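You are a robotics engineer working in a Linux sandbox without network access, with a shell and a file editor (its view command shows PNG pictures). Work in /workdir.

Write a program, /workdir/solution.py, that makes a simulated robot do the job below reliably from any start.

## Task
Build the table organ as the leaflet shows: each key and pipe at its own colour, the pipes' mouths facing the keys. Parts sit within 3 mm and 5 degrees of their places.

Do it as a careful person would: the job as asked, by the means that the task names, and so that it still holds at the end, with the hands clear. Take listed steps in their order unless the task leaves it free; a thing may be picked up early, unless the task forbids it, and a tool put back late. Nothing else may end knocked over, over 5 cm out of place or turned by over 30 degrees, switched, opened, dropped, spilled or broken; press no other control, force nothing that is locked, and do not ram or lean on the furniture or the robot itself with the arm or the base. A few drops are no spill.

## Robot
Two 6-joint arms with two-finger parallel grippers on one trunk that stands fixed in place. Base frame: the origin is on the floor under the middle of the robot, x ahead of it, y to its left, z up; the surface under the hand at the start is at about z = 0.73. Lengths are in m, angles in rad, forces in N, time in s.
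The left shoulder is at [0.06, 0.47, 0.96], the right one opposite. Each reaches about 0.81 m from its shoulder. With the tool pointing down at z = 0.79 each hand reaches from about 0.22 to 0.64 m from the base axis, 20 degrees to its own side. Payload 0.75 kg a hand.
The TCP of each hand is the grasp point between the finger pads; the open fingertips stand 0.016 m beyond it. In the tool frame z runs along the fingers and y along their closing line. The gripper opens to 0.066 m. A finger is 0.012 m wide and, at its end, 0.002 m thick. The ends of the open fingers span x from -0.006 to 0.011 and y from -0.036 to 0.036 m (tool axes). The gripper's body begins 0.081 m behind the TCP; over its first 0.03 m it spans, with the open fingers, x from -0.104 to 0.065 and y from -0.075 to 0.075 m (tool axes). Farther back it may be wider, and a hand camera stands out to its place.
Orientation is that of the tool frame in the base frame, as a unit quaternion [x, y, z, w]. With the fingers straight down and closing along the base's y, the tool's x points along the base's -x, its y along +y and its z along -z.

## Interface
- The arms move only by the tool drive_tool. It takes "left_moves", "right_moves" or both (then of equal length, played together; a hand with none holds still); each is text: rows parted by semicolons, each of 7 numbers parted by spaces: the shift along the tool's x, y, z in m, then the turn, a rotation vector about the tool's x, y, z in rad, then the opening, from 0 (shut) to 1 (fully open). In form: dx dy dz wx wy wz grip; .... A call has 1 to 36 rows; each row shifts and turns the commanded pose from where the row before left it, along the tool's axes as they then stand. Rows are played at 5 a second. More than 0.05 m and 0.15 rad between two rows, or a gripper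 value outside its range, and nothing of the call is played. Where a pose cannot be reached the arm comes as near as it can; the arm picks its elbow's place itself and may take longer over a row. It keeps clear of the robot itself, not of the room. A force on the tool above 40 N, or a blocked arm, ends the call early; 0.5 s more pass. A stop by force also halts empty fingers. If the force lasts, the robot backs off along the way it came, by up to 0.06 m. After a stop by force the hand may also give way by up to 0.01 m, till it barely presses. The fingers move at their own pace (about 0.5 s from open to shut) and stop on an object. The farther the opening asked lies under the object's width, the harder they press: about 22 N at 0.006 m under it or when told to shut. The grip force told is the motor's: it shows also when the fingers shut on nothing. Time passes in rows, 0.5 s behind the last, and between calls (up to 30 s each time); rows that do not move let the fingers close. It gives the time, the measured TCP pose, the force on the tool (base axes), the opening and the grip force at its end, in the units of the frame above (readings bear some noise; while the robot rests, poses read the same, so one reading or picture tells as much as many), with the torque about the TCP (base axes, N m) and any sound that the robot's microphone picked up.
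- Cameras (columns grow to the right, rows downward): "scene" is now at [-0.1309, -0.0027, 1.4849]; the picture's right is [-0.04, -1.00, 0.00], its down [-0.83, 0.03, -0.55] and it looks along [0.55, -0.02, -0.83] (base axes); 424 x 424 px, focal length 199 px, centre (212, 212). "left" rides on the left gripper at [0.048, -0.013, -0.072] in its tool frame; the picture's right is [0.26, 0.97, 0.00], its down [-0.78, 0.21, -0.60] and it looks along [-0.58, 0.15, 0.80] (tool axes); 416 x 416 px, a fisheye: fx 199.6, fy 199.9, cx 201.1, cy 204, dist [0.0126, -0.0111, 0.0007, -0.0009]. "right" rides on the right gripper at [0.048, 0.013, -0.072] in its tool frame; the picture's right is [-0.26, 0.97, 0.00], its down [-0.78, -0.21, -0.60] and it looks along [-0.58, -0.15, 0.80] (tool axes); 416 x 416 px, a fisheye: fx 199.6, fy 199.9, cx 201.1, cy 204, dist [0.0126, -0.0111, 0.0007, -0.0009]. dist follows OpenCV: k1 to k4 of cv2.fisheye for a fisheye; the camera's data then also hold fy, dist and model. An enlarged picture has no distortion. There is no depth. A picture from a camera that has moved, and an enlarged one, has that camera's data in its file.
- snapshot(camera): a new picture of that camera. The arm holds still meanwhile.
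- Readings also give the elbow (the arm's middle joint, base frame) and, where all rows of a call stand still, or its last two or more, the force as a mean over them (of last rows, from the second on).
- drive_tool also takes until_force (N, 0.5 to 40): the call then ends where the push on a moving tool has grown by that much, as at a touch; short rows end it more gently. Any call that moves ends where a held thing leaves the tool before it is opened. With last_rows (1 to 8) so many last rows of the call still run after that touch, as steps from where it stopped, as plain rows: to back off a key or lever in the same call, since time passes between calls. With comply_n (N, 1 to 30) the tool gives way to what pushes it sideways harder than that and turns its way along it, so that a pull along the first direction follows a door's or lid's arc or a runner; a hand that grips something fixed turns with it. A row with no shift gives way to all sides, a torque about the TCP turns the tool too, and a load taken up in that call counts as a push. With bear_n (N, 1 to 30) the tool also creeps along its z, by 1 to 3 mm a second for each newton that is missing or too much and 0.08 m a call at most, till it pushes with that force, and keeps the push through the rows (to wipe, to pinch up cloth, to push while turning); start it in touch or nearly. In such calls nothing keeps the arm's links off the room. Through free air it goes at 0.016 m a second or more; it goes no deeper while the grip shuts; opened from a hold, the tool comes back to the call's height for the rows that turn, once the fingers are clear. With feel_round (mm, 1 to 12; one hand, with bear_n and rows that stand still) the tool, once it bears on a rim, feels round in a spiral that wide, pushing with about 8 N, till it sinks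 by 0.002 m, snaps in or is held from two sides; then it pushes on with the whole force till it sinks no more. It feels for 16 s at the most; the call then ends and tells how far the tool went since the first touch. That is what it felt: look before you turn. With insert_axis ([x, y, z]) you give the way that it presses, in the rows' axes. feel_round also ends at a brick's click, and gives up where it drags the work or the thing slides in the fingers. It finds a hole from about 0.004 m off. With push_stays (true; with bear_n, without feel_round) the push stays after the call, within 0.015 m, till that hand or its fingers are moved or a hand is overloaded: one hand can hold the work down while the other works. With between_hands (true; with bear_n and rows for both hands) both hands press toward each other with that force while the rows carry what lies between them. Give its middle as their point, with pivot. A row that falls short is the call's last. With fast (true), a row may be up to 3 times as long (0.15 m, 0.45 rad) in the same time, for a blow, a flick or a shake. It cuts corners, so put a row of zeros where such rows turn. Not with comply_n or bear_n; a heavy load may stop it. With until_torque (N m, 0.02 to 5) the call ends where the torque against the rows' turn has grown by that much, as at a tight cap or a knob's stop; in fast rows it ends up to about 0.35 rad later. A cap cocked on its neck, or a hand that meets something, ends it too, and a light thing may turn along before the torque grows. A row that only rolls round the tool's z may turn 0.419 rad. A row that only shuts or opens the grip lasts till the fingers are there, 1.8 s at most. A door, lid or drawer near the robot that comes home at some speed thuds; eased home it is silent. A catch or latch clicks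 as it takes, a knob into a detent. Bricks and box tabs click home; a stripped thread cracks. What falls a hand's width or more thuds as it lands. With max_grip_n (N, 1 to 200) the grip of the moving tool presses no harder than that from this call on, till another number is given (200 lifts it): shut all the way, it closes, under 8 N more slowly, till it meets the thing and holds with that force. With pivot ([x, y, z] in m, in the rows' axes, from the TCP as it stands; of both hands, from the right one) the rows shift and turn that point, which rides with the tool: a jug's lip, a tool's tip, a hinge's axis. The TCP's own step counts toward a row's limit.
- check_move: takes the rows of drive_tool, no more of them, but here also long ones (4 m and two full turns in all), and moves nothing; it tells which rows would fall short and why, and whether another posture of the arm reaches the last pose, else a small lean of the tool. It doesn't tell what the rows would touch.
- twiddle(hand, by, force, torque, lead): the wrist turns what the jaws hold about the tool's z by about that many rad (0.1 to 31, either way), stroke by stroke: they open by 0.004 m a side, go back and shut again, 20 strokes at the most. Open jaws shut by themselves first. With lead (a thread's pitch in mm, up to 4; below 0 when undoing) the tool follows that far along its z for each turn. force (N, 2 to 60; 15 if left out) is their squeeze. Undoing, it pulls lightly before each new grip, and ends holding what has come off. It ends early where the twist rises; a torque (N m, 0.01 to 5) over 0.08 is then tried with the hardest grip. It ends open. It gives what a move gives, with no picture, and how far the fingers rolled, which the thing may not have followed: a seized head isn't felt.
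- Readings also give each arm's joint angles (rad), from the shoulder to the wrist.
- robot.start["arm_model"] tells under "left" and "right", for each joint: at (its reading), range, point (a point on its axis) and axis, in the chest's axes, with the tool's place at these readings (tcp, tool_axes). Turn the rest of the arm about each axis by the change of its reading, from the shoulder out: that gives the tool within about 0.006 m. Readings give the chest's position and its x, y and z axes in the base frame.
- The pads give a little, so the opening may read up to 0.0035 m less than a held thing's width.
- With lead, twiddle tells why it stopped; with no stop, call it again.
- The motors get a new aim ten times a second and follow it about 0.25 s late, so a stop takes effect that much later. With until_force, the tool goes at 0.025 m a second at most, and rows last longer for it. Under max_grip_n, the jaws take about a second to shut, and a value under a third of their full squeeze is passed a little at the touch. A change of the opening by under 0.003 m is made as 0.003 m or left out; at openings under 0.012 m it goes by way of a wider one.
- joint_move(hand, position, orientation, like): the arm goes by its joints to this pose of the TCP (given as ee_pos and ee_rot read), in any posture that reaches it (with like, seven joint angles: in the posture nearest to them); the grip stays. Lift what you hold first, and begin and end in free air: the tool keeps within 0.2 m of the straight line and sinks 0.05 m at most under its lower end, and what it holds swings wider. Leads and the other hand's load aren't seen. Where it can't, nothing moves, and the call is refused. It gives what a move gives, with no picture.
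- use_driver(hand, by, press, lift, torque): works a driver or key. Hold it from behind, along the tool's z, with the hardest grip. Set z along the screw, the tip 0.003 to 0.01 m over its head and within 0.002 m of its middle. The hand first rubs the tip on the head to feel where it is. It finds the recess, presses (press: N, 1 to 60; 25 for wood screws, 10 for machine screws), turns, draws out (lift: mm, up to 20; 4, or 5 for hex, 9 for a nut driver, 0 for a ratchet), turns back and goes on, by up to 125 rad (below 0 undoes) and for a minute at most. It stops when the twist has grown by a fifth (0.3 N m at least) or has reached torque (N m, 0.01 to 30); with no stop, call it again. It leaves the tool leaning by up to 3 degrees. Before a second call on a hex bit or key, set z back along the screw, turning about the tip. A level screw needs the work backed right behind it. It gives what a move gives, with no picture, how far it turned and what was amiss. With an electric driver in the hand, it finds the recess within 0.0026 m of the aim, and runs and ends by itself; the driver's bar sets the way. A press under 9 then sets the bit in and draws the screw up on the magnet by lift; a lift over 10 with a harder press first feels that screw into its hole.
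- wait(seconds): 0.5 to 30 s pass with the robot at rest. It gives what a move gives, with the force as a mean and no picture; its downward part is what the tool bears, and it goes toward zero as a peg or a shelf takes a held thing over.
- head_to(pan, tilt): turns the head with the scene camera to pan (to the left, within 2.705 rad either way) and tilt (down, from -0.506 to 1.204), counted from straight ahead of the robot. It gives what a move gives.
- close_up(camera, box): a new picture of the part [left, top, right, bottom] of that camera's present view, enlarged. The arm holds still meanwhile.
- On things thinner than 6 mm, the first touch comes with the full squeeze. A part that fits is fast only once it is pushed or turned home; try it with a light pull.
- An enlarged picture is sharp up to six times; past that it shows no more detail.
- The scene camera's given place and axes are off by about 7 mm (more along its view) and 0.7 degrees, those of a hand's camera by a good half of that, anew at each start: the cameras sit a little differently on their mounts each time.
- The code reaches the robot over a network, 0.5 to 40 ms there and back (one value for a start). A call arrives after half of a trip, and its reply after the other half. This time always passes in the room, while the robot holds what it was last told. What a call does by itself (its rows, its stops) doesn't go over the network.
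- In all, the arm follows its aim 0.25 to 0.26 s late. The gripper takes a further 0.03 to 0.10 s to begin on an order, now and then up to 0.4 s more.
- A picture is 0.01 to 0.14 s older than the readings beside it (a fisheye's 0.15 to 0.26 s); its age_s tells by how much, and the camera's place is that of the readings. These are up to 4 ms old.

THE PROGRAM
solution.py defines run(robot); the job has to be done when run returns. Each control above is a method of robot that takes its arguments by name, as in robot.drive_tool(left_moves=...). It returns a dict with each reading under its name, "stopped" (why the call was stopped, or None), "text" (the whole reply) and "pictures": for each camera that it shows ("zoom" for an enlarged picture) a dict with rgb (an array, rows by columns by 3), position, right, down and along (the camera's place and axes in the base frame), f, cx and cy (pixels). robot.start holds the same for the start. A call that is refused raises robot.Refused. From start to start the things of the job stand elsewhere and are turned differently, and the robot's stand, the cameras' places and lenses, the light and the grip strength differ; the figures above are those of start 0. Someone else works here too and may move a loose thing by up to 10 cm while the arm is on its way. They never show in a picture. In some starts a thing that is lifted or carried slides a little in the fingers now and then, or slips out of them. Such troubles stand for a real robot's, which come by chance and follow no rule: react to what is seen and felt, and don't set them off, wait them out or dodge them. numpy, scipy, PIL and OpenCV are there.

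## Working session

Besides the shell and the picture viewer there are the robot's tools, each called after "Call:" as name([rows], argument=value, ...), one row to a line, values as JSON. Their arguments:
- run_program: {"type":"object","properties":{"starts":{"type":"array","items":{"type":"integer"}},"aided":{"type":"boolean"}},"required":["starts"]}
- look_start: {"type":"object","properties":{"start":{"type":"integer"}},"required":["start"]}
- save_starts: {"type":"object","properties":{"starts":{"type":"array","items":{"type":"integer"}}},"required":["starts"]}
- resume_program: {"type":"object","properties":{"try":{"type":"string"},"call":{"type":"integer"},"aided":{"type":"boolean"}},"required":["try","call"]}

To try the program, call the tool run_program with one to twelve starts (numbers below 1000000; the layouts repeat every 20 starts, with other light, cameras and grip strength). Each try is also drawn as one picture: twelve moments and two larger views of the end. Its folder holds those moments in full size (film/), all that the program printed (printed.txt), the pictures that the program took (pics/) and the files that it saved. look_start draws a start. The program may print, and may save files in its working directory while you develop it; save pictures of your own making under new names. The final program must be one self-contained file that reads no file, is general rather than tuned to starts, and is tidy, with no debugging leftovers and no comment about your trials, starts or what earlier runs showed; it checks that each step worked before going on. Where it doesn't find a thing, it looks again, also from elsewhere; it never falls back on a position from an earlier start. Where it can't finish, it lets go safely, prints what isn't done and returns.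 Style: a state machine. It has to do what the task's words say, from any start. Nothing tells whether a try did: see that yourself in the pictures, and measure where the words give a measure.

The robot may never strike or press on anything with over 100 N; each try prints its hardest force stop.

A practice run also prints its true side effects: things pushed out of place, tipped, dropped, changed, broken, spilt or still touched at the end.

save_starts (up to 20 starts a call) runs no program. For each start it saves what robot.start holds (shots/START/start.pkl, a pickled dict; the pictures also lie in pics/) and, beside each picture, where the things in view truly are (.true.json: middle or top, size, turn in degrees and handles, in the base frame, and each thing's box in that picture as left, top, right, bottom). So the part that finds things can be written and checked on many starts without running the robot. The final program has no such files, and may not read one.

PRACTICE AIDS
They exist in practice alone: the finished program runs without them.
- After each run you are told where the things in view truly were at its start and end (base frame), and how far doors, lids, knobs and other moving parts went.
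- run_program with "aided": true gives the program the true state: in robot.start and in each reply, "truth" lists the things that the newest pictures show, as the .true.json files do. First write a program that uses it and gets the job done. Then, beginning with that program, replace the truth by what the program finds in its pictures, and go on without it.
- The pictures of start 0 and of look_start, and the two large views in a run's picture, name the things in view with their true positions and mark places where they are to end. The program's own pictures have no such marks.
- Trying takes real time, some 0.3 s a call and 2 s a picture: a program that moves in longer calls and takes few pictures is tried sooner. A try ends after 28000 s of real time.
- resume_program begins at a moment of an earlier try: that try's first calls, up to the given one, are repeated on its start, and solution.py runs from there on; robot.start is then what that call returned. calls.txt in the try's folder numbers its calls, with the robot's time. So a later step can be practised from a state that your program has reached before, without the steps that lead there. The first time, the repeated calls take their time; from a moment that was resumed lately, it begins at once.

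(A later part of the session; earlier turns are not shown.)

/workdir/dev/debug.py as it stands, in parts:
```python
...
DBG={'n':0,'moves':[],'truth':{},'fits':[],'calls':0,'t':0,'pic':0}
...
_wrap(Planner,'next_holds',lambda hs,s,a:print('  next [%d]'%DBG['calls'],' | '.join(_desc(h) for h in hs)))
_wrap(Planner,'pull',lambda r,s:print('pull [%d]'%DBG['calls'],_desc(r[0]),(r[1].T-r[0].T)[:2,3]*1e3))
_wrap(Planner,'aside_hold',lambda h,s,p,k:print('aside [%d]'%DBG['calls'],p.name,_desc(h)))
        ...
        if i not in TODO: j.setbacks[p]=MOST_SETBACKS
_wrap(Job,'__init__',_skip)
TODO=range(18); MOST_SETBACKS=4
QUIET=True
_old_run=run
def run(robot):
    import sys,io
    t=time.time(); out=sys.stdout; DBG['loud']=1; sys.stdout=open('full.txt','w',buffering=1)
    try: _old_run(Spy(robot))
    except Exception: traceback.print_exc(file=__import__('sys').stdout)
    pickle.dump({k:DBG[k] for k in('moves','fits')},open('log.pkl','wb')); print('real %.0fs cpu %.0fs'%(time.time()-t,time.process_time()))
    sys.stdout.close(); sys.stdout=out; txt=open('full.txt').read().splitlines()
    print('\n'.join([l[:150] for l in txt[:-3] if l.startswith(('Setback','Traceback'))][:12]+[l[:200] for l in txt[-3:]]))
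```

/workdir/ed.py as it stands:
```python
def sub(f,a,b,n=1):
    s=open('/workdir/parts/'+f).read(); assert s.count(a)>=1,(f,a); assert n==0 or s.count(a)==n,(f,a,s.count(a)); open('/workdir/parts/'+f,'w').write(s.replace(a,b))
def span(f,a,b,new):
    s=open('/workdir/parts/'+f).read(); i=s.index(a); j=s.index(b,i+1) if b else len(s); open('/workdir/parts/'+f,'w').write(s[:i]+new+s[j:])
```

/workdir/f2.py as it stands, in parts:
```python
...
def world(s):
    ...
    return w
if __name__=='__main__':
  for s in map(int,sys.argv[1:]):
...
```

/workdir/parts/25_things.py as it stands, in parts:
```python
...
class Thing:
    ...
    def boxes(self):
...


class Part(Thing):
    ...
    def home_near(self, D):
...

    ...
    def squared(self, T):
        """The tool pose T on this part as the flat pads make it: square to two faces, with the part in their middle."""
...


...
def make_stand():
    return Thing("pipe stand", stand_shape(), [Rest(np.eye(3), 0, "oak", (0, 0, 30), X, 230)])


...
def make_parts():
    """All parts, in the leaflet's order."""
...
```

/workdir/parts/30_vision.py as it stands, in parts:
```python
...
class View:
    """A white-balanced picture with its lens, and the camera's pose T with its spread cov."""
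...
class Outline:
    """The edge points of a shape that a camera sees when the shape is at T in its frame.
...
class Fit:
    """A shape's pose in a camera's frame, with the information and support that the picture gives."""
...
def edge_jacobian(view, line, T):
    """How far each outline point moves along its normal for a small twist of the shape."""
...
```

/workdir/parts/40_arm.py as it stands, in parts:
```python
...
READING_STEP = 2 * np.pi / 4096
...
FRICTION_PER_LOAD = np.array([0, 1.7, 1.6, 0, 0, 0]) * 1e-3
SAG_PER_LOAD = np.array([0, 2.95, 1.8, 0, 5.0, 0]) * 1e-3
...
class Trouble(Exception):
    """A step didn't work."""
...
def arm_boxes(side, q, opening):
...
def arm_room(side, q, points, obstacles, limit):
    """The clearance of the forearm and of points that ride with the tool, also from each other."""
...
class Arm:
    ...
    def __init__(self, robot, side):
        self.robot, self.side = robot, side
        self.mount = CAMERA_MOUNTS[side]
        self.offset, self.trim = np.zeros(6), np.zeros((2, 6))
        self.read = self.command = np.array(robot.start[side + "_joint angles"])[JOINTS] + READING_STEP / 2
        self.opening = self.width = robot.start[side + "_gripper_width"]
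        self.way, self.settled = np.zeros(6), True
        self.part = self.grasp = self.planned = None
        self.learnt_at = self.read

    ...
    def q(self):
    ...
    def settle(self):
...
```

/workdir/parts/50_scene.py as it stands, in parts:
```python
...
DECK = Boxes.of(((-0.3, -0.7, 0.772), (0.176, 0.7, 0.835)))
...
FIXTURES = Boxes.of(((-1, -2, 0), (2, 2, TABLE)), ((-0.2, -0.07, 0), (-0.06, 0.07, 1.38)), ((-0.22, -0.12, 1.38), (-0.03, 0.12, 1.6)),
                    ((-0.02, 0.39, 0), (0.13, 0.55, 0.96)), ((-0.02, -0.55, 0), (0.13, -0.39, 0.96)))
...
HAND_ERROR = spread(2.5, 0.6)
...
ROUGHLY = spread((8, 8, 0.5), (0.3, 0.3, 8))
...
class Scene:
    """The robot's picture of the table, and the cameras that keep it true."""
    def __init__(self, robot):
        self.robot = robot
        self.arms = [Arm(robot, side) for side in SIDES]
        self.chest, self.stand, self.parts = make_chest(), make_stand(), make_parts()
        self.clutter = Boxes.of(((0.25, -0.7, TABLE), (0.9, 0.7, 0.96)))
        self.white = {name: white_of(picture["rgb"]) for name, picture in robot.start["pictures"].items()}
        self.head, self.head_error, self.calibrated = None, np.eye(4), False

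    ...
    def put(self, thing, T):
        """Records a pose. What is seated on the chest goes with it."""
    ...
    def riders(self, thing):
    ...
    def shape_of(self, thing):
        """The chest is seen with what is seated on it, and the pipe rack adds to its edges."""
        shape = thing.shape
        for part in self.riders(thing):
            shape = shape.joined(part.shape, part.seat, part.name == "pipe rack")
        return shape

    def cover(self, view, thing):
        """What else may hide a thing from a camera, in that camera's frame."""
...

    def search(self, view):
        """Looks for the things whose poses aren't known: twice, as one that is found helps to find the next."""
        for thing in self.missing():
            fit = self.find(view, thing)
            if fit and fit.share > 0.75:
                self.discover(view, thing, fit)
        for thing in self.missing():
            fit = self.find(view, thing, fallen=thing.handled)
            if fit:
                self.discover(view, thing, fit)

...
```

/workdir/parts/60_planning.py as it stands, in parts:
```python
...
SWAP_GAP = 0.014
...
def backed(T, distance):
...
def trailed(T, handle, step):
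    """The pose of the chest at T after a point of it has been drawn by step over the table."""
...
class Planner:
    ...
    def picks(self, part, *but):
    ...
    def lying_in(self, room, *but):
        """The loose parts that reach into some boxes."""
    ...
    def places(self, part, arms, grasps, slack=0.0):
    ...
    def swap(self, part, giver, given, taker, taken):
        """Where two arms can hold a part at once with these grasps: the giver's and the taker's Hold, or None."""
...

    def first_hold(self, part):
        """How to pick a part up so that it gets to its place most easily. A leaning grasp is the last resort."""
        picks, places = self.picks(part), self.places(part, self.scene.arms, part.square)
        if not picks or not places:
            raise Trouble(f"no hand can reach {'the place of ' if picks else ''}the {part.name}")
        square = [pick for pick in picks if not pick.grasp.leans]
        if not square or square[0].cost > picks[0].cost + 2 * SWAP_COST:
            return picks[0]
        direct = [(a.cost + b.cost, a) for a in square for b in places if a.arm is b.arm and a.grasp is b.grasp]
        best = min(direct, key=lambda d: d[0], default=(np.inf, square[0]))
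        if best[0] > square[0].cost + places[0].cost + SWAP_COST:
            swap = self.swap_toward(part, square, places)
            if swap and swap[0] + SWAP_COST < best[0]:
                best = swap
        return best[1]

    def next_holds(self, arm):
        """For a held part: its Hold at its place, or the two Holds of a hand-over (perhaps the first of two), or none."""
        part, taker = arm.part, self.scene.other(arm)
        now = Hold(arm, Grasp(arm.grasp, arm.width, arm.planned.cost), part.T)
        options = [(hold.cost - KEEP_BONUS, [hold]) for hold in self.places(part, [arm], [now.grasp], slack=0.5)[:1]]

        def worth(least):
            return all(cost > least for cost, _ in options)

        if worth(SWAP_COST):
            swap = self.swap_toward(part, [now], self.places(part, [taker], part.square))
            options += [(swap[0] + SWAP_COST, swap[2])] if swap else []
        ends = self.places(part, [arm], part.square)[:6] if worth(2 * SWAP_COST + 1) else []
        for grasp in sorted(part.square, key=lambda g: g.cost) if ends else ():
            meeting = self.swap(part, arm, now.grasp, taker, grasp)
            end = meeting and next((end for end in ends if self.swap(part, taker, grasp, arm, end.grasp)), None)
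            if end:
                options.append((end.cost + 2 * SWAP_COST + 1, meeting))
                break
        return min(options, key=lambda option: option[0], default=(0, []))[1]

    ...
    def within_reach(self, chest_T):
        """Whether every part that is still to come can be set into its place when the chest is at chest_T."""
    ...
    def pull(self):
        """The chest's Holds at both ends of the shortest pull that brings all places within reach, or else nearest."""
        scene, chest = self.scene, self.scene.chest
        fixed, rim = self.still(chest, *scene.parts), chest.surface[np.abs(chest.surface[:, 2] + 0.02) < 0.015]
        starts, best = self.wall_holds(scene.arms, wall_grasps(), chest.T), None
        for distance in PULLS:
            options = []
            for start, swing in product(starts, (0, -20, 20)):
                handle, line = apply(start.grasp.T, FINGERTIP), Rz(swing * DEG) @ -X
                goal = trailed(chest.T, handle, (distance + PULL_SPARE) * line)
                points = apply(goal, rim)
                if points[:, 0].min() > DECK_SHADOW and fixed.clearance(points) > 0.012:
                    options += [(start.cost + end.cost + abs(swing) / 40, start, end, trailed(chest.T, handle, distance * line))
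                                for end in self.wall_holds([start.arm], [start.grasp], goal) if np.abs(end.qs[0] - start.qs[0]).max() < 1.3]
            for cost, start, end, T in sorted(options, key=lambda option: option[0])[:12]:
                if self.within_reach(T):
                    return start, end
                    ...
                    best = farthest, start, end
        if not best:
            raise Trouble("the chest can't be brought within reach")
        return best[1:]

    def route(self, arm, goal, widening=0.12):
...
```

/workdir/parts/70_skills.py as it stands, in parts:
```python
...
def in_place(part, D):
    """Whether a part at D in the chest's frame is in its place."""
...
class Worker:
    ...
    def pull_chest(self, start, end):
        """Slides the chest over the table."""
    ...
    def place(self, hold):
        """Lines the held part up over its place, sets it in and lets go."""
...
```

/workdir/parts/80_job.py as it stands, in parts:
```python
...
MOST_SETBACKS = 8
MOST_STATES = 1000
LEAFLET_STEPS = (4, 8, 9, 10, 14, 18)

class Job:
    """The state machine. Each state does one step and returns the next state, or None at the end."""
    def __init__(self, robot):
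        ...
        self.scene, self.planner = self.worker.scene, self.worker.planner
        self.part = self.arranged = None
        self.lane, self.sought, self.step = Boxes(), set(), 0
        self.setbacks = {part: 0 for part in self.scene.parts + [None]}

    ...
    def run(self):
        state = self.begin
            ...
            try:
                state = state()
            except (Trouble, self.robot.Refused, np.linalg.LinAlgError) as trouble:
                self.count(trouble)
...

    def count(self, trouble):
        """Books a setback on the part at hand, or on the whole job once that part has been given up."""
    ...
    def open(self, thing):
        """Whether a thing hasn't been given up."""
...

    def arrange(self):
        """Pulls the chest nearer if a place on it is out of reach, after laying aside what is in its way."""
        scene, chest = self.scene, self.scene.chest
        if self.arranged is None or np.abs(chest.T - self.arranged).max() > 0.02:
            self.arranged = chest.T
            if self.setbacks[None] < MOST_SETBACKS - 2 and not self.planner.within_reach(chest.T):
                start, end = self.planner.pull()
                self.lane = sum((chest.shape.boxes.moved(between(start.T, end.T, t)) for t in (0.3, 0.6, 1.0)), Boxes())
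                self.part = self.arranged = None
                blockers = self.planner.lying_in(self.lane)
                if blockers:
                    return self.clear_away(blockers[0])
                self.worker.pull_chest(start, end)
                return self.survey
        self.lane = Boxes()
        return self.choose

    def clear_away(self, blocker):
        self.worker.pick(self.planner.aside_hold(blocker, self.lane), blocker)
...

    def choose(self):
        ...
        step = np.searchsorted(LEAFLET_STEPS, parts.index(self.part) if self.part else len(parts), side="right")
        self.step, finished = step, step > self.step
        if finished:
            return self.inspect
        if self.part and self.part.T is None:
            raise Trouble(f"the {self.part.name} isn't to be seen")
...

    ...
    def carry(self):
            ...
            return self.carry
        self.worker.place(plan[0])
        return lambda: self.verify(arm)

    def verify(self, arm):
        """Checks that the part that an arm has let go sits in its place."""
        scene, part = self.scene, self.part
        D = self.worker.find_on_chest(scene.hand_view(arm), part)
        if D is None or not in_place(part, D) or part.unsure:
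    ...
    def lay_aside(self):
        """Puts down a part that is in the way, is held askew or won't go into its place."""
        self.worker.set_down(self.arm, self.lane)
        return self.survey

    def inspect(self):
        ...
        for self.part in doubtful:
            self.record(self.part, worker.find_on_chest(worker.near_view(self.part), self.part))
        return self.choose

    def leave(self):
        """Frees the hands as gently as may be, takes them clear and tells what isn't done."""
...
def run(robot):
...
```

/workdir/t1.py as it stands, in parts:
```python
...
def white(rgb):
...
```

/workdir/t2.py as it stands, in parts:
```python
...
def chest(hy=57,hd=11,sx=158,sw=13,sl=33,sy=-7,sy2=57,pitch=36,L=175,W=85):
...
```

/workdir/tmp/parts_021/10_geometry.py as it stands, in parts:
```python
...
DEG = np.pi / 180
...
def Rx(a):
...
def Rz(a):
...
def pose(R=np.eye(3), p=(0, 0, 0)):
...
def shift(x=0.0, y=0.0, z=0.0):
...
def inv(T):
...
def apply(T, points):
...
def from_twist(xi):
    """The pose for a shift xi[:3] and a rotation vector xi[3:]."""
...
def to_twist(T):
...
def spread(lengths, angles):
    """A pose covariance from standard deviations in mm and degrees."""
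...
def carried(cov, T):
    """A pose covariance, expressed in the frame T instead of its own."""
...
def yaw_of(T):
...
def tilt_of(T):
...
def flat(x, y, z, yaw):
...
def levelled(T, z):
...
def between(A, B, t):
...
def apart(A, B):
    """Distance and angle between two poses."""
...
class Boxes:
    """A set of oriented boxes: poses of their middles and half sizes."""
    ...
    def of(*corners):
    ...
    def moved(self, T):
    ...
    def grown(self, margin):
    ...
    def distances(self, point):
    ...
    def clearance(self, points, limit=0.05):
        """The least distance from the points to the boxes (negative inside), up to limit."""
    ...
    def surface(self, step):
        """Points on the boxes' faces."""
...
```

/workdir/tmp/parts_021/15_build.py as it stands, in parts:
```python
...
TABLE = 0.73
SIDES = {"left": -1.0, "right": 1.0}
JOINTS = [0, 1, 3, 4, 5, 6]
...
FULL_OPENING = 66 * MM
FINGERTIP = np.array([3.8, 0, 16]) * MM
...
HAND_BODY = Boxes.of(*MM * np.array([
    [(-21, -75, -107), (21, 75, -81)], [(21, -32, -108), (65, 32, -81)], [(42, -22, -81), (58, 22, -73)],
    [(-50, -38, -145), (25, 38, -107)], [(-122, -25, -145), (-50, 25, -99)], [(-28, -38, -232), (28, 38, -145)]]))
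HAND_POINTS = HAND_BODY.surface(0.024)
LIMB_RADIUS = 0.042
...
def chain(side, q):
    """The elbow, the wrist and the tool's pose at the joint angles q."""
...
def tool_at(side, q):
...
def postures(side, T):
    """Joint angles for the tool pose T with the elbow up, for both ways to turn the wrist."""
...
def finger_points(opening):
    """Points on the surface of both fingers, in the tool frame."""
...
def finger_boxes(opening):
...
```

```bash
cd /workdir && python - <<'P'
exec(open('ed.py').read())
F='80_job.py'
sub(F,'''        self.part = self.arranged = None
        self.lane, self.sought, self.step = Boxes(), set(), 0
''','''        self.part = self.placer = None
        self.lane, self.sought, self.inspected, self.pulls = Boxes(), set(), 0, 0
''')
sub(F,'MOST_STATES = 1000\n','MOST_PULLS = 4\nMOST_STATES = 1000\n')
sub(F,'np.linalg.LinAlgError) as trouble','ValueError) as trouble')
span(F,'    def arrange(self):','    def clear_away(','''    def arrange(self):
        """Pulls the chest nearer if a place on it is out of reach, after laying aside what is in its way."""
        chest, self.lane = self.scene.chest, Boxes()
        slots_free = not any(part.kind == "bridge" for part in self.scene.riders(chest))
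        pull = slots_free and self.pulls < MOST_PULLS and not self.planner.within_reach(chest.T) and self.planner.pull()
        if not pull or self.setbacks[None] > MOST_SETBACKS / 2:
            return self.choose
        self.part = None
        self.lane = sum((chest.shape.boxes.moved(between(pull[0].T, pull[1].T, t)) for t in (0.3, 0.6, 1.0)), Boxes())
        for blocker in self.planner.lying_in(self.lane):
            return self.clear_away(blocker)
        self.pulls += 1
        self.worker.pull_chest(*pull)
        return self.survey

''')
sub(F,'''        self.step, finished = step, step > self.step
        if finished:
            return self.inspect
''','''        if step > self.inspected:
            return self.inspect
        self.inspected = step
''')
sub(F,'''        self.worker.place(plan[0])
        return lambda: self.verify(arm)

    def verify(self, arm):
        """Checks that the part that an arm has let go sits in its place."""
        scene, part = self.scene, self.part
''','''        self.placer = arm
        self.worker.place(plan[0])
        return self.verify

    def verify(self):
        """Checks that the part that was let go sits in its place."""
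        scene, part, arm = self.scene, self.part, self.placer
''')
sub(F,'        self.arranged = None\n','')
sub(F,'''self.part), self.part))
        return self.choose
''','''self.part), self.part))
        self.inspected += 1
        return self.choose
''')
sub('60_planning.py','''        if not best:
            raise Trouble("the chest can't be brought within reach")
        return best[1:]
''','''        return best and best[1:]
''')
sub('60_planning.py','within reach, or else nearest."""','within reach, or else nearest; or None."""')
sub('50_scene.py','''    def search(self, view):''','''    def search(self, view):''')
s=open('dev/debug.py').read()
s=s.replace("_wrap(Planner,'pull',lambda r,s:print(","_wrap(Planner,'pull',lambda r,s:r and print(").replace("TODO=range(18); MOST_SETBACKS=4","TODO=range(18); MOST_SETBACKS=5")
s=s.replace("_wrap(Job,'__init__',_skip)","""_wrap(Job,'__init__',_skip)
_wrap(Job,'count',lambda r,j,t:isinstance(t,(Trouble,str)) or traceback.print_exc(file=__import__('sys').stdout))
_wrap(Scene,'identify',lambda r,sc,v,t,*a,**k:np.allclose(r,np.eye(4)) or print('  TWIN',DBG['pic'],t.name,(to_twist(r)[3:]/DEG).round(0),['%.2f/%d'%(f['share'],f['found']) for f in DBG['fits'][-4:]]))
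_wrap(Scene,'discover',lambda r,sc,v,t,f:t.handled and print('  found',DBG['pic'],t.name,(t.T[:3,3]*1e3).round(0),(Rotation.from_matrix(t.T[:3,:3]).as_euler('ZXY')/DEG).round(0),'%.2f'%f.share))""")
open('dev/debug.py','w').write(s)
P
cat > mock.py <<'P'
# kinematic stand-in for the robot: python mock.py [-v] [slip=p] [move=p] layout[:seed]...
exec(open('f2.py').read().split("if __name__")[0])
import io,contextlib,traceback
FRICTION=FRICTION*0; FRICTION_PER_LOAD=FRICTION*0; SAG_PER_LOAD=FRICTION*0; READING_STEP=0
OPT=dict(slip=0.,move=0.,lean=.1,jam=.05)
class Mock:
    class Refused(Exception): pass
    def __init__(s,n,seed):
        s.rng=np.random.default_rng(seed*100+n); w=world(n); s.W=w.scene; s.start=w.robot.start; s.calls=0; s.hits={}; s.events=[]
        s.q={a:np.array(s.start[a+'_joint angles'])[JOINTS] for a in SIDES}; s.w={a:.066 for a in SIDES}; s.held={a:None for a in SIDES}
        s.T={t.name:t for t in [s.W.chest,s.W.stand]+s.W.parts}; s.moved=False; s.order=[]
        for p in s.W.parts:
            while p.T is None: s.scatter(p,np.array([.4,-.35]),.1,True)
    def ev(s,t): s.events.append(t); print('   ## %d %s'%(s.calls,t))
    def reply(s,stopped=None):
        s.calls+=1; r={'stopped':stopped,'text':''}
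        for a in SIDES: r[a+'_joint angles']=np.insert(s.q[a],2,0); r[a+'_gripper_width']=s.w[a]
        return r
    def others(s,*but): return sum((t.boxes() for t in s.T.values() if t not in but),DECK)
    def scatter(s,p,xy,sd,rest=False):
        for k in range(3000):
            r=p.rests[0] if rest or p.kind!='pipe' and s.rng.random()<.35 else p.falls[s.rng.integers(len(p.falls))]
            yaw=yaw_of(p.T)+s.rng.normal(0,.3+k/300) if p.T is not None and p.kind=='bridge' else s.rng.uniform(-4,4)
            T=flat(*xy+s.rng.normal(0,sd*(1+k/100),2),TABLE,yaw)@r.T@shift(*-p.surface.mean(0)*(r.axis is Z)); P=apply(T,p.surface)
            if P[:,0].min()>.25 and P[:,0].max()<.72 and np.abs(P[:,1]).max()<.55 and s.others(p).clearance(P)>.002 and p.shape.boxes.moved(T).clearance(apply(s.W.chest.T,s.W.chest.surface))>0: p.T=T; return
    def setq(s,a,q):
        s.q[a]=q; T=tool_at(a,q); h=s.held[a]; o='left' if a=='right' else 'right'
        if h and h[0].name=='chest':
            c=h[0]; hd=apply(h[1],FINGERTIP); st=(apply(T,FINGERTIP)-apply(c.T,hd))*[1,1,0]; s.W.put(c,trailed(c.T,hd,st))
        elif h: h[0].T=T@inv(h[1])
        mine=[h[0]] if h else []; pts=np.vstack([HAND_POINTS,finger_points(s.w[a])])
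        for t in s.T.values():
            if t in mine or t.T is None: continue
            d=min(t.boxes().clearance(apply(T,pts),.01),t.boxes().clearance(np.linspace(*chain(a,q)[:2],11),.06)-LIMB_RADIUS)
            if t.name=='chest' and s.w[a]<.0185 and not h and abs(s.w[a]-.0176)<.001: d+=.012
            if h and h[0].name!='chest' and t.name not in('chest','pipe stand','pipe rack'): d=min(d,t.boxes().clearance(apply(h[0].T,h[0].surface),.01))
            if d<-.002: s.hit(a,t.name,d)
        d=arm_room(a,q,pts,arm_boxes(o,s.q[o],s.w[o])+FIXTURES+DECK,.01)
        if d<-.002: s.hit(a,'robot',d)
    def hit(s,a,n,d):
        k=(a,n,s.calls//10)
        if k not in s.hits: s.ev('HIT %s %s %.0f'%(a,n,d*1e3))
        s.hits[k]=d
    def slip(s,a):
        h=s.held[a]
        if h and h[0].name!='chest' and not all(s.held.values()) and h[0].T[2,3]>.77 and s.rng.random()<OPT['slip'] and sum('slip' in e for e in s.events)<3:
            s.held[a]=None; s.w[a]=0.; s.scatter(h[0],apply(h[0].T,h[0].surface).mean(0)[:2],.025); s.ev('slip '+h[0].name); return 'left the tool'
    def joint_move(s,hand,position,orientation,like):
        a,b=s.q[hand],np.array(like)[JOINTS]
        if not s.moved and s.rng.random()<OPT['move'] and np.abs(a-b).max()>.3:
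            c=[t for t in s.T.values() if getattr(t,'seat',None) is None and getattr(t,'kind','')!='pipe' and t is not s.W.stand and not any(h and h[0] is t for h in s.held.values()) and not s.W.riders(t)]
            for k in range(200 if c else 0):
                t=c[s.rng.integers(len(c))]; T=shift(*s.rng.uniform(-.07,.07,2))@t.T@flat(0,0,0,s.rng.normal(0,.2)); P=apply(T,t.surface)
                if P[:,0].min()>.25 and P[:,0].max()<.74 and (s.others(t)+sum((arm_boxes(x,s.q[x],.066) for x in SIDES),arm_boxes(hand,b,.066))).clearance(P)>.012: t.T=T; s.moved=True; s.ev('moved '+t.name); break
        for t in np.linspace(0,1,int(np.abs(b-a).max()/.08)+2)[1:]: s.setq(hand,a+t*(b-a))
        return s.reply(s.slip(hand))
    def drive_tool(s,**k):
        (a,txt),=k.items(); a=a[:-6]; T=tool_at(a,s.q[a]); rows=[np.array(r.split(),float) for r in txt.split(';')]
        if len(rows)>36 or any(np.linalg.norm(r[:3])>.05 or np.linalg.norm(r[3:6])>.15 for r in rows): raise s.Refused('rows')
        for r in rows:
            T=T@from_twist(r[:6]); qs=postures(a,T)
            if np.abs(r[:6]).max()>1e-5: s.setq(a,min(qs,key=lambda q:np.abs(q-s.q[a]).sum()))
            s.fingers(a,r[6]*FULL_OPENING)
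        return s.reply(s.slip(a) if len(rows)>2 else None)
    def fingers(s,a,w):
        T=tool_at(a,s.q[a]); h=s.held[a]
        if h and w>s.w[a]:
            s.held[a]=None; s.w[a]=w; p=h[0]
            if p.name=='chest' or any(x and x[0] is p for x in s.held.values()): return
            D=inv(s.W.chest.T)@p.T; H=p.home_near(D); m=apply(D,p.feet)-apply(H,p.feet)
            if np.abs(m[:,:2]).max()<.0025 and m[:,2].max()<.009 and apart(D,H)[1]<.2:
                p.seat=H@pose(Rx(2.2*DEG)) if p.kind=='pipe' and s.rng.random()<OPT['lean'] else H; p.T=s.W.chest.T@p.seat; s.order.append(s.W.parts.index(p)); return
            for r in p.rests*(p.kind!='pipe')+p.falls:
                F=p.T@inv(r.T)
                if tilt_of(F)<30*DEG and apply(p.T,p.surface)[:,2].min()<TABLE+.006: p.T=levelled(F,TABLE)@r.T; return
            s.scatter(p,p.T[:2,3],.02); s.ev('let fall '+p.name)
        elif not h:
            if w<s.w[a]-1e-4 and w<.005:
                pad=apply(T,FINGERTIP-Z*.003)
                for t in s.W.parts+[s.W.chest]:
                    i=t.boxes().distances(pad).argmin()
                    if t.boxes().distances(pad)[i]<.004:
                        g=inv(t.T)@T
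                        if t.name=='chest': s.w[a]=.0104
                        else:
                            g=t.squared(g); t.seat=None; ax=np.abs(g[:3,1]).argmax(); s.w[a]=(.0145 if t.kind=='key' and ax==2 else 2*t.shape.boxes.half[0][ax])-.001; t.T=T@inv(g)
                        s.held[a]=(t,g); return
            s.w[a]=w
    def wait(s,seconds): return s.reply()
    def head_to(s,**k): return s.reply()
def _hand(sc,arm):
    arm.settle(); sc.robot.calls+=1; v=copy(sc.lens[arm.side]); v.T=arm.T@arm.mount; v.cov=HAND_ERROR; return v
def _aim(sc):
    sc.lens={k:View(p,sc.white[k]) for k,p in sc.robot.start['pictures'].items()}; v=sc.head=copy(sc.lens['scene'])
    v.T=v.read=pose(np.array([[0,-1,0],[-np.sin(.9),0,-np.cos(.9)],[np.cos(.9),0,-np.sin(.9)]]).T,v.T[:3,3]); v.focal=v.focal*3.3; v.centre=np.array([636.,300.]); v.image=np.zeros((600,1272,1),'u1'); v.cov=spread(1.5,.15)
def _measure(sc,view,thing,cov,T=None,least=.5,in_hand=False):
    R=sc.robot; T=thing.T if T is None else T; true=R.T[thing.name].T; seen=inv(view.T)@T; cov=cov if in_hand else cov+carried(view.cov,seen)
    if getattr(thing,'kind','')=='bridge': true=min((true,true@pose(Rz(np.pi))),key=lambda A:apart(A,T)[1])
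    share=.95; cover=sc.cover(view,thing); shape=sc.shape_of(thing); best=min([np.eye(4)]+thing.twins,key=lambda w:apart(true@w,T)[1])
    if not np.allclose(best,np.eye(4)): true=true@best; share=.75
    line=Outline(view,shape,inv(view.T)@true,cover); n=(line.inner!=line.outer).sum(); xi=to_twist(inv(T)@true); S=np.linalg.inv(cov+spread(1,.4))
    if n<21 or xi@S@xi>30: return None
    J=edge_jacobian(view,line,inv(view.T)@true)*np.sqrt(line.weight)[:,None]
    return Fit(true@from_twist(R.rng.normal(0,[.00015]*3+[.0005]*3)),J.T@J,true,np.linalg.inv(cov+1e-14*np.eye(6)),int(n*share),n)
def _find(sc,view,thing,fallen=False):
    T=sc.robot.T[thing.name].T
    if tilt_of(T)>.5 and not fallen: return None
    if tilt_of(T)>.5 and thing.twins and sc.robot.rng.random()<.4:
        ok=[T@w for w in thing.twins if abs((T@w)[2,2]-T[2,2])<.1]; T=ok[sc.robot.rng.integers(len(ok))]
    f=_measure(sc,view,thing,ROUGHLY,T)
    if f: f.share=.9
    return f
def _offsets(sc,sights,head=None):
    if head: sc.calibrated=True; sc.chest.T=sc.robot.W.chest.T.copy()
def _count(sc,*a): sc.robot.calls+=1; return sc.head
Scene.hand_view=_hand; Scene.aim_head=_aim; Scene.head_view=_count; Scene.overview=_count; Scene.measure=_measure; Scene.find=_find; Scene.fit_offsets=_offsets; Scene.fit_mount=lambda *a:None
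def _clutter(sc,v): sc.clutter=Boxes.of(((.78,-.6,TABLE),(.9,.6,1.)))
Scene.mark_clutter=_clutter
def _wrap(cls,name,after):
    old=getattr(cls,name)
    def new(*a,**k):
        r=old(*a,**k); after(r,*a,**k); return r
    setattr(cls,name,new)
def _desc(h): g=h.grasp.T; return '%s tip%s z%s q%s gap%.0f cost%.2f'%(h.arm.side,(apply(g,FINGERTIP)*1e3).round(0),g[:3,2].round(1),h.qs[0].round(1),h.gap*1e3,h.cost)
_wrap(Planner,'first_hold',lambda h,s,p:print('[%d] %s:'%(s.scene.robot.calls,p.name),_desc(h)))
_wrap(Planner,'next_holds',lambda hs,s,a:(print('  next',' | '.join(_desc(h) for h in hs)),s.scene.robot.events.append('swap') if len(hs)==2 else 0))
_wrap(Planner,'pull',lambda r,s:r and s.scene.robot.ev('pull %s'%((r[1].T-r[0].T)[:2,3]*1e3).round(0)))
_wrap(Worker,'set_down',lambda r,w,a,k:w.robot.ev('aside'))
_wrap(Job,'count',lambda r,j,t:isinstance(t,(Trouble,str)) or traceback.print_exc(file=sys.stdout))
def trial(n,seed,verbose):
    R=Mock(n,seed); t=time.time(); buf=io.StringIO()
    with contextlib.redirect_stdout(buf):
        try: J=Job(R); J.run()
        except Exception: traceback.print_exc(file=sys.stdout)
    txt=buf.getvalue(); open('tmp/mock_%d_%d.txt'%(n,seed),'w').write(txt)
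    bad=[p.name for p in R.W.parts if p.seat is None or not in_place(p,p.seat)]; E=R.events
    from collections import Counter
    print('%d:%d'%(n,seed),'OK' if not bad else 'FAIL %s'%bad[:3],'calls',R.calls,'%.0fs'%(time.time()-t),'swaps',E.count('swap'),'aside',E.count('aside'),[e for e in E if e not in('swap','aside')][:8],
          dict(Counter(l[9:60] for l in txt.splitlines() if l.startswith('Setback') and not any(w in l for w in('left the tool',"pipe doesn't sit")))),'TRACEBACK'*('Traceback' in txt),flush=True)
    if verbose: print(txt)
    return R,J
if __name__=='__main__':
    for a in sys.argv[1:]:
        if '=' in a: OPT[a.split('=')[0]]=float(a.split('=')[1])
        elif a!='-v': trial(int(a.split(':')[0]),int((a+':0').split(':')[1]),'-v' in sys.argv)
P
export OMP_NUM_THREADS=1; timeout 500 python mock.py 1; tail -n 12 tmp/mock_1_0.txt | cut -c1-200
```

```text
1:0 OK calls 1078 42s swaps 7 aside 0 [] {} 
  next left tip[  0.   0. 140.] z[ 0.3 -0.  -0.9] q[ 1.2  0.5  1.9  0.3 -1.   1.3] gap14 cost1.00 | right tip[  0.   0. 100.] z[-0.8  0.  -0.6] q[ 1.2  0.4  2.2 -2.2  1.4 -2.1] gap14 cost0.00
  next right tip[  0.   0. 100.] z[-0.8  0.  -0.6] q[0.5 0.7 1.3 1.  0.9 1.5] gap14 cost0.63
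[851] blue pipe: left tip[  0.   0. 130.] z[ 0.6  0.  -0.8] q[ 0.4  0.3  1.9  0.8  0.6 -1.3] gap16 cost0.17
  next left tip[  0.   0. 130.] z[ 0.6 -0.  -0.8] q[ 1.3  0.3  1.8 -1.2  0.5  0.3] gap14 cost0.84 | right tip[ 0.  0. 89.] z[-0.8  0.  -0.6] q[ 1.   0.4  2.1 -0.1 -0.6  2.3] gap14 cost0.00
  next right tip[-1.  0. 89.] z[-0.8  0.  -0.6] q[0.4 0.7 1.4 1.  1.  1.4] gap14 cost0.60
[924] purple pipe: left tip[ 0.  0. 79.] z[ 0.9  0.  -0.4] q[-0.3  0.5  2.4  1.6  1.1  0.2] gap16 cost0.63
  next left tip[-0.  0. 79.] z[ 0.9 -0.  -0.4] q[ 1.   0.2  2.   1.6 -0.5  0.5] gap14 cost0.33 | right tip[  0.   0. 118.] z[-0.3  0.  -0.9] q[ 0.9  0.6  1.8 -0.4 -0.6 -0.6] gap14 cost0.00
  next right tip[ -0.  -0. 119.] z[-0.3  0.  -0.9] q[ 0.5  0.6  1.1  0.3  1.2 -1.2] gap14 cost0.33
[1002] pink pipe: left tip[ 0.  0. 74.] z[ 0.8  0.  -0.6] q[0.1 0.4 2.2 1.7 0.7 0.7] gap16 cost0.41
  next left tip[ 0. -0. 74.] z[ 0.8 -0.  -0.6] q[1.  0.7 1.1 0.6 0.7 1.9] gap14 cost0.78 | right tip[  0.   0. 115.] z[-0.6  0.  -0.8] q[ 0.8 -0.   1.9  0.4  0.6 -1. ] gap14 cost0.00
  next right tip[ -0.   0. 115.] z[-0.6 -0.  -0.8] q[ 0.4  0.5  1.4  0.7  1.1 -1.5] gap14 cost0.43
The organ is built.
```

```bash
cd /workdir && export OMP_NUM_THREADS=1; (timeout 570 python mock.py 18 9 14 0 2 3 4 5 6 7 > tmp/m1.txt 2>&1 &); timeout 570 python mock.py 10 11 12 13 15 16 17 19 8 > tmp/m2.txt 2>&1; sleep 20; cat tmp/m1.txt tmp/m2.txt | cut -c1-330
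```

```text
18:0 OK calls 1130 70s swaps 5 aside 2 ['pull [-110.   -0.]', 'pull [-110.   -0.]', 'pull [-110.   -0.]'] {} 
9:0 FAIL ['pink key'] calls 1347 96s swaps 4 aside 12 ['pull [-188.  -15.]', 'pull [-188.  -15.]', 'pull [-188.  -15.]'] {"the pink key can't be taken to its place as it is h": 8, "the teal pipe can't be taken to its place as it is ": 1, "the pink pipe can't be taken to its place as it is ": 1} 
14:0 OK calls 1150 50s swaps 5 aside 4 ['pull [-70.   4.]', 'pull [-70.   4.]'] {"the red key can't be taken to its place as it is he": 1, "the orange key can't be taken to its place as it is": 1} 
0:0 OK calls 1022 51s swaps 5 aside 0 [] {} 
2:0 OK calls 1412 72s swaps 6 aside 4 [] {"the red key can't be taken to its place as it is he": 4} 
3:0 OK calls 1110 53s swaps 8 aside 0 [] {} 
4:0 FAIL ['red key'] calls 1257 88s swaps 6 aside 8 [] {"the red key can't be taken to its place as it is he": 8} 
10:0 OK calls 1024 37s swaps 5 aside 0 [] {} 
11:0 OK calls 1241 57s swaps 10 aside 2 [] {"the red key can't be taken to its place as it is he": 2} 
12:0 OK calls 1118 44s swaps 8 aside 0 [] {'the left arm finds no free way.': 1} 
13:0 OK calls 1108 46s swaps 7 aside 1 [] {} 
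15:0 OK calls 1054 50s swaps 5 aside 1 [] {'the left arm finds no free way.': 1} 
16:0 OK calls 1006 43s swaps 5 aside 0 [] {} 
17:0 OK calls 1050 45s swaps 5 aside 1 [] {"the teal key can't be taken to its place as it is h": 1} 
19:0 FAIL ['red key'] calls 1376 96s swaps 7 aside 8 [] {"the red key can't be taken to its place as it is he": 8, 'the left arm finds no free way.': 2} 
8:0 OK calls 1063 52s swaps 5 aside 0 [] {} 
```

```bash
cd /workdir && cat tmp/m1.txt | tail -3 | cut -c1-250; c(){ sed -e 's/\[ */[/g; s/ *\]/]/g; s/\. / /g; s/\.\]/]/g; s/  */ /g' | cut -c1-190; }; head -12 tmp/mock_4_0.txt | c; grep -A14 -m1 "pink key:" tmp/mock_9_0.txt | c; grep -B2 -A2 "no free way" tmp/mock_12_0.txt tmp/mock_15_0.txt | c;  grep -B2 -A3 "aside" tmp/mock_13_0.txt | c
```

```text
2:0 OK calls 1412 72s swaps 6 aside 4 [] {"the red key can't be taken to its place as it is he": 4} 
3:0 OK calls 1110 53s swaps 8 aside 0 [] {} 
4:0 FAIL ['red key'] calls 1257 88s swaps 6 aside 8 [] {"the red key can't be taken to its place as it is he": 8} 
[63] red key: right tip[0 10 6] z[0 0.2 -1] q[0.3 0.9 1.2 0.1 0.9 -0.2] gap16 cost0.06
 next 
Setback: the red key can't be taken to its place as it is held.
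 ## 88 aside
[94] red key: right tip[0 -14 6] z[0 0.2 -1] q[0.4 1 0.9 -0.2 1.2 -1.7] gap16 cost0.16
 next 
Setback: the red key can't be taken to its place as it is held.
 ## 119 aside
[125] red key: right tip[0 -14 6] z[0 0.2 -1] q[0.2 0.9 1.2 -0.1 0.9 0.6] gap16 cost0.07
 next 
Setback: the red key can't be taken to its place as it is held.
 ## 148 aside
[448] pink key: right tip[0 10 6] z[0 -0.2 -1] q[0.4 0.9 1.2 -0.1 0.9 0.4] gap16 cost0.06
 next 
Setback: the pink key can't be taken to its place as it is held.
 ## 472 aside
[478] pink key: right tip[0 10 6] z[0 -0.2 -1] q[0.1 1 1 0.2 1.1 1.6] gap16 cost0.09
 next 
Setback: the pink key can't be taken to its place as it is held.
 ## 502 aside
[508] pink key: right tip[0 10 7] z[0 -0.4 -0.9] q[0.1 1 1.1 0.5 1 -1.5] gap16 cost0.12
 next 
Setback: the pink key can't be taken to its place as it is held.
 ## 534 aside
[540] pink key: right tip[0 10 7] z[0 -0.4 -0.9] q[0.3 0.9 1.2 -0.3 0.7 -2.4] gap16 cost0.11
 next 
Setback: the pink key can't be taken to its place as it is held.
tmp/mock_12_0.txt-[642] orange pipe: left tip[0 0 178] z[0.9 0 -0.4] q[-0.3 0.8 1.2 1.1 1.6 1.1] gap16 cost0.52
tmp/mock_12_0.txt- next left tip[0 0 178] z[0.9 -0 -0.4] q[0.4 0.9 0.9 1.2 1.1 1.6] gap14 cost1.57
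tmp/mock_12_0.txt:Setback: the left arm finds no free way.
tmp/mock_12_0.txt- next left tip[0 0 178] z[0.9 -0 -0.4] q[0.4 0.9 0.9 1.2 1.1 1.6] gap14 cost2.32
tmp/mock_12_0.txt-[687] yellow pipe: left tip[0 -5 163] z[0 1 -0.2] q[0.7 0.7 1.6 -1.8 1.1 -0.8] gap16 cost0.82
--
tmp/mock_15_0.txt-[644] orange pipe: left tip[0 0 176] z[0.6 0 -0.8] q[-0.2 0.7 1.2 0.6 1.5 1.3] gap16 cost0.17
tmp/mock_15_0.txt- next left tip[0 0 176] z[0.6 0 -0.8] q[0.5 0.6 1.1 0.6 1.2 1.9] gap14 cost1.67
tmp/mock_15_0.txt:Setback: the left arm finds no free way.
tmp/mock_15_0.txt- next left tip[0 0 176] z[0.6 0 -0.8] q[0.5 0.6 1.1 0.6 1.2 1.9] gap14 cost2.42
tmp/mock_15_0.txt-[692] yellow pipe: left tip[0 0 161] z[0.6 0 -0.8] q[0.1 0.7 1.2 0.6 1.1 1.8] gap16 cost0.17
 next right tip[-0 -0 24] z[-0.3 0 -1] q[0.7 0.8 1.2 0.2 1 -0.9] gap14 cost1.78
[486] pipe rack: right tip[0 0 30] z[0 0.2 -1] q[1.1 0.7 1.5 -0.2 0.8 -0.3] gap16 cost0.75
 ## 511 aside
[517] pipe rack: right tip[36 0 29] z[-0.3 0 -1] q[1 0.6 1.8 0.3 0.6 2.4] gap16 cost0.12
 next right tip[36 -0 29] z[-0.3 0 -1] q[0.6 0.9 1 0.2 1.1 2.1] gap14 cost1.04
[565] red pipe: left tip[0 0 173] z[0 0.6 -0.8] q[0.6 0.6 1.3 -0.6 1.1 1.4] gap16 cost0.23
```

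```bash
cd /workdir && cat > f6.py <<'P'
exec(open('f2.py').read().split("if __name__")[0])
w=world(int(sys.argv[1])); sc=w.scene; p=sc.parts[int(sys.argv[2])]; pl=w.planner
for q in sc.parts[:int(sys.argv[2])]: q.T=sc.chest.T@q.homes[0]; q.seat=q.homes[0]
A=[h for h in pl.picks(p) if not h.grasp.leans]; B=pl.places(p,sc.arms,p.square)
print(len(A),len(B),[sum(h.arm is a for h in A) for a in sc.arms],[sum(h.arm is a for h in B) for a in sc.arms])
pairs=sorted(((a.cost+b.cost,a,b) for a in A for b in B if a.arm is not b.arm),key=lambda p:p[0]); n=0;t=time.time()
d=lambda h:'%s %s %s'%((apply(h.grasp.T,FINGERTIP)*1e3).round(0),h.grasp.T[:3,2].round(1),h.grasp.T[:3,0].round(1))
for i,(c,a,b) in enumerate(pairs):
    rel=inv(a.grasp.T)@b.grasp.T; closed=HAND_BODY.grown(.012)+finger_boxes(a.grasp.width+SWAP_GAP); pts=np.vstack([finger_points(b.grasp.width+SWAP_GAP),HAND_POINTS])
    room=min(closed.clearance(apply(T,pts),.03) for T in (rel,backed(rel,.03),shift(z=.03)@rel))
    if room>.014:
        m=[pl.swap(p,a.arm,a.grasp,b.arm,b.grasp) for _ in range(3)]; n+=1
        if n<12: print(i,'%.2f room %.0f body %.0f'%(c,room*1e3,HAND_BODY.clearance(apply(rel,HAND_POINTS),.1)*1e3),d(a),d(b),[x and round(x[0].cost,1) for x in m])
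        else: break
print(len(pairs),time.time()-t)
P
python f6.py 4 0 | sed -e 's/\[ */[/g; s/  */ /g'
```

```text
18 47 [0, 18] [47, 0]
846 2.2749311923980713
```

```bash
cd /workdir && cat > f7.py <<'P'
exec(open('f2.py').read().split("if __name__")[0])
p=make_parts()[0]; G=p.square; out=[]
d=lambda g:'%s z%s x%s'%((apply(g.T,FINGERTIP)*1e3).round(0),g.T[:3,2].round(1),g.T[:3,0].round(1))
for i,a in enumerate(G):
  for b in G[i+1:]:
    rel=inv(a.T)@b.T; F=finger_boxes(a.width+SWAP_GAP); fp=finger_points(b.width+SWAP_GAP); Ts=(rel,backed(rel,.03),shift(z=.03)@rel)
    ff=min(F.clearance(apply(T,fp),.06) for T in Ts)
    if ff<.004: continue
    bb=min(HAND_BODY.clearance(apply(T,HAND_POINTS),.06) for T in Ts); bf=min(min(HAND_BODY.clearance(apply(T,fp),.06),F.clearance(apply(T,HAND_POINTS),.06)) for T in Ts)
    if bb>.026: out.append((a.cost+b.cost,ff,bb,bf,a,b))
print(len(out))
for o in sorted(out,key=lambda o:o[0])[:22]: print('%.2f ff %.0f bb %.0f bf %.0f'%(o[0],o[1]*1e3,o[2]*1e3,o[3]*1e3),d(o[4]),d(o[5]))
w=world(4); p=w.scene.parts[0]; print(p.T[:3,3],yaw_of(p.T)/DEG); print([d(h.grasp) for h in w.planner.picks(p) if not h.grasp.leans])
P
python f7.py | sed -e 's/\[ */[/g; s/  */ /g; s/-0\. /0 /g; s/\. / /g'; python t13.py 4 19
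```

```text
106
0.56 ff 54 bb 31 bf 55 [0 -32 7.] z[0 0.4 -0.9] x[0 0.9 0.4] [0 32 7.] z[0 -0.4 -0.9] x[0 -0.9 0.4]
0.56 ff 33 bb 29 bf 51 [0 -32 7.] z[0 0.4 -0.9] x[0 0.9 0.4] [0 10 7.] z[0 -0.6 -0.8] x[0 -0.8 0.6]
0.56 ff 33 bb 29 bf 49 [0 -32 7.] z[0 0.6 -0.8] x[0 0.8 0.6] [0 10 7.] z[0 -0.4 -0.9] x[0 -0.9 0.4]
0.58 ff 37 bb 33 bf 55 [0 -14 7.] z[0 0.4 -0.9] x[0 0.9 0.4] [0 32 7.] z[0 -0.6 -0.8] x[0 -0.8 0.6]
0.58 ff 37 bb 33 bf 53 [0 -14 7.] z[0 0.6 -0.8] x[0 0.8 0.6] [0 32 7.] z[0 -0.4 -0.9] x[0 -0.9 0.4]
0.59 ff 54 bb 29 bf 48 [0 -32 6.] z[0 0.2 -1 ] x[0 1 0.2] [0 32 7.] z[0 -0.6 -0.8] x[0 -0.8 0.6]
0.59 ff 54 bb 29 bf 46 [0 -32 7.] z[0 0.6 -0.8] x[0 0.8 0.6] [0 32 6.] z[0 -0.2 -1 ] x[0 -1 0.2]
0.59 ff 15 bb 31 bf 50 [0 -14 7.] z[0 0.6 -0.8] x[0 0.8 0.6] [0 10 7.] z[0 -0.6 -0.8] x[0 -0.8 0.6]
0.63 ff 15 bb 31 bf 49 [0 -14 7.] z[0 0.4 -0.9] x[0 0.9 0.4] [0 10 8.] z[0 -0.7 -0.7] x[0 -0.7 0.7]
0.63 ff 16 bb 31 bf 48 [0 -14 8.] z[0 0.7 -0.7] x[0 0.7 0.7] [0 10 7.] z[0 -0.4 -0.9] x[0 -0.9 0.4]
0.65 ff 37 bb 29 bf 46 [0 -14 6.] z[0 0.2 -1 ] x[0 1 0.2] [0 32 8.] z[0 -0.7 -0.7] x[0 -0.7 0.7]
0.65 ff 37 bb 29 bf 45 [0 -14 8.] z[0 0.7 -0.7] x[0 0.7 0.7] [0 32 6.] z[0 -0.2 -1 ] x[0 -1 0.2]
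0.67 ff 54 bb 28 bf 58 [0 -32 7.] z[0 0.4 -0.9] x[0 0.9 0.4] [0 32 7.] z[0 -0.6 -0.8] x[0 0.8 -0.6]
0.67 ff 55 bb 51 bf 60 [0 -32 7.] z[0 0.4 -0.9] x[0 0.9 0.4] [0 32 7.] z[0 -0.6 -0.8] x[0 -0.8 0.6]
0.67 ff 55 bb 51 bf 60 [0 -32 7.] z[0 0.6 -0.8] x[0 0.8 0.6] [0 32 7.] z[0 -0.4 -0.9] x[0 -0.9 0.4]
0.67 ff 54 bb 29 bf 60 [0 -32 7.] z[0 0.6 -0.8] x[0 -0.8 -0.6] [0 32 7.] z[0 -0.4 -0.9] x[0 -0.9 0.4]
0.68 ff 33 bb 33 bf 60 [0 -32 7.] z[0 0.6 -0.8] x[0 0.8 0.6] [0 10 7.] z[0 -0.6 -0.8] x[0 0.8 -0.6]
0.68 ff 33 bb 49 bf 60 [0 -32 7.] z[0 0.6 -0.8] x[0 0.8 0.6] [0 10 7.] z[0 -0.6 -0.8] x[0 -0.8 0.6]
0.68 ff 33 bb 33 bf 60 [0 -32 7.] z[0 0.6 -0.8] x[0 -0.8 -0.6] [0 10 7.] z[0 -0.6 -0.8] x[0 -0.8 0.6]
0.68 ff 13 bb 29 bf 48 [0 10 7.] z[0 0.6 -0.8] x[0 0.8 0.6] [0 32 7.] z[0 -0.6 -0.8] x[0 -0.8 0.6]
0.70 ff 37 bb 36 bf 60 [0 -14 7.] z[0 0.6 -0.8] x[0 0.8 0.6] [0 32 7.] z[0 -0.6 -0.8] x[0 0.8 -0.6]
0.70 ff 37 bb 53 bf 60 [0 -14 7.] z[0 0.6 -0.8] x[0 0.8 0.6] [0 32 7.] z[0 -0.6 -0.8] x[0 -0.8 0.6]
[0.601 -0.303 0.73 ] -62.0
['[0 10 6.] z[0 0.2 -1 ] x[0 -1 -0.2]', '[0 -14 6.] z[0 0.2 -1 ] x[0 -1 -0.2]', '[0 -14 5.] z[0 0 -1.] x[0 -1 -0.]', '[0 -32 5.] z[0 0 -1.] x[0 -1 -0.]', '[0 -32 6.] z[0 0.2 -1 ] x[0 -1 -0.2]', '[0 32 6.] z[0 0.2 -1 ] x[0 -1 -0.2]', '[0 10 7.] z[0 0.4 -0.9] x[0 -0.9 -0.4]', '[0 32 7.] z[0 0.4 -0.9] x[0 -0.9 -0.4]', '[0 10 7.] z[0 0.4 -0.9] x[0 0.9 0.4]', '[0 -14 7.] z[0 0.4 -0.9] x[0 -0.9 -0.4]', '[0 10 5.] z[0 0 -1.] x[0 -1 -0.]', '[0 -14 7.] z[0 0.4 -0.9] x[0 0.9 0.4]', '[0 32 7.] z[0 0.4 -0.9] x[0 0.9 0.4]', '[0 -32 7.] z[0 0.4 -0.9] x[0 -0.9 -0.4]', '[0 -32 7.] z[0 0.4 -0.9] x[0 0.9 0.4]', '[0 -32 6.] z[0 -0.2 -1 ] x[0 -1 0.2]', '[0 32 7.] z[0 0.6 -0.8] x[0 -0.8 -0.6]', '[0 32 7.] z[0 0.6 -0.8] x[0 0.8 0.6]']
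```

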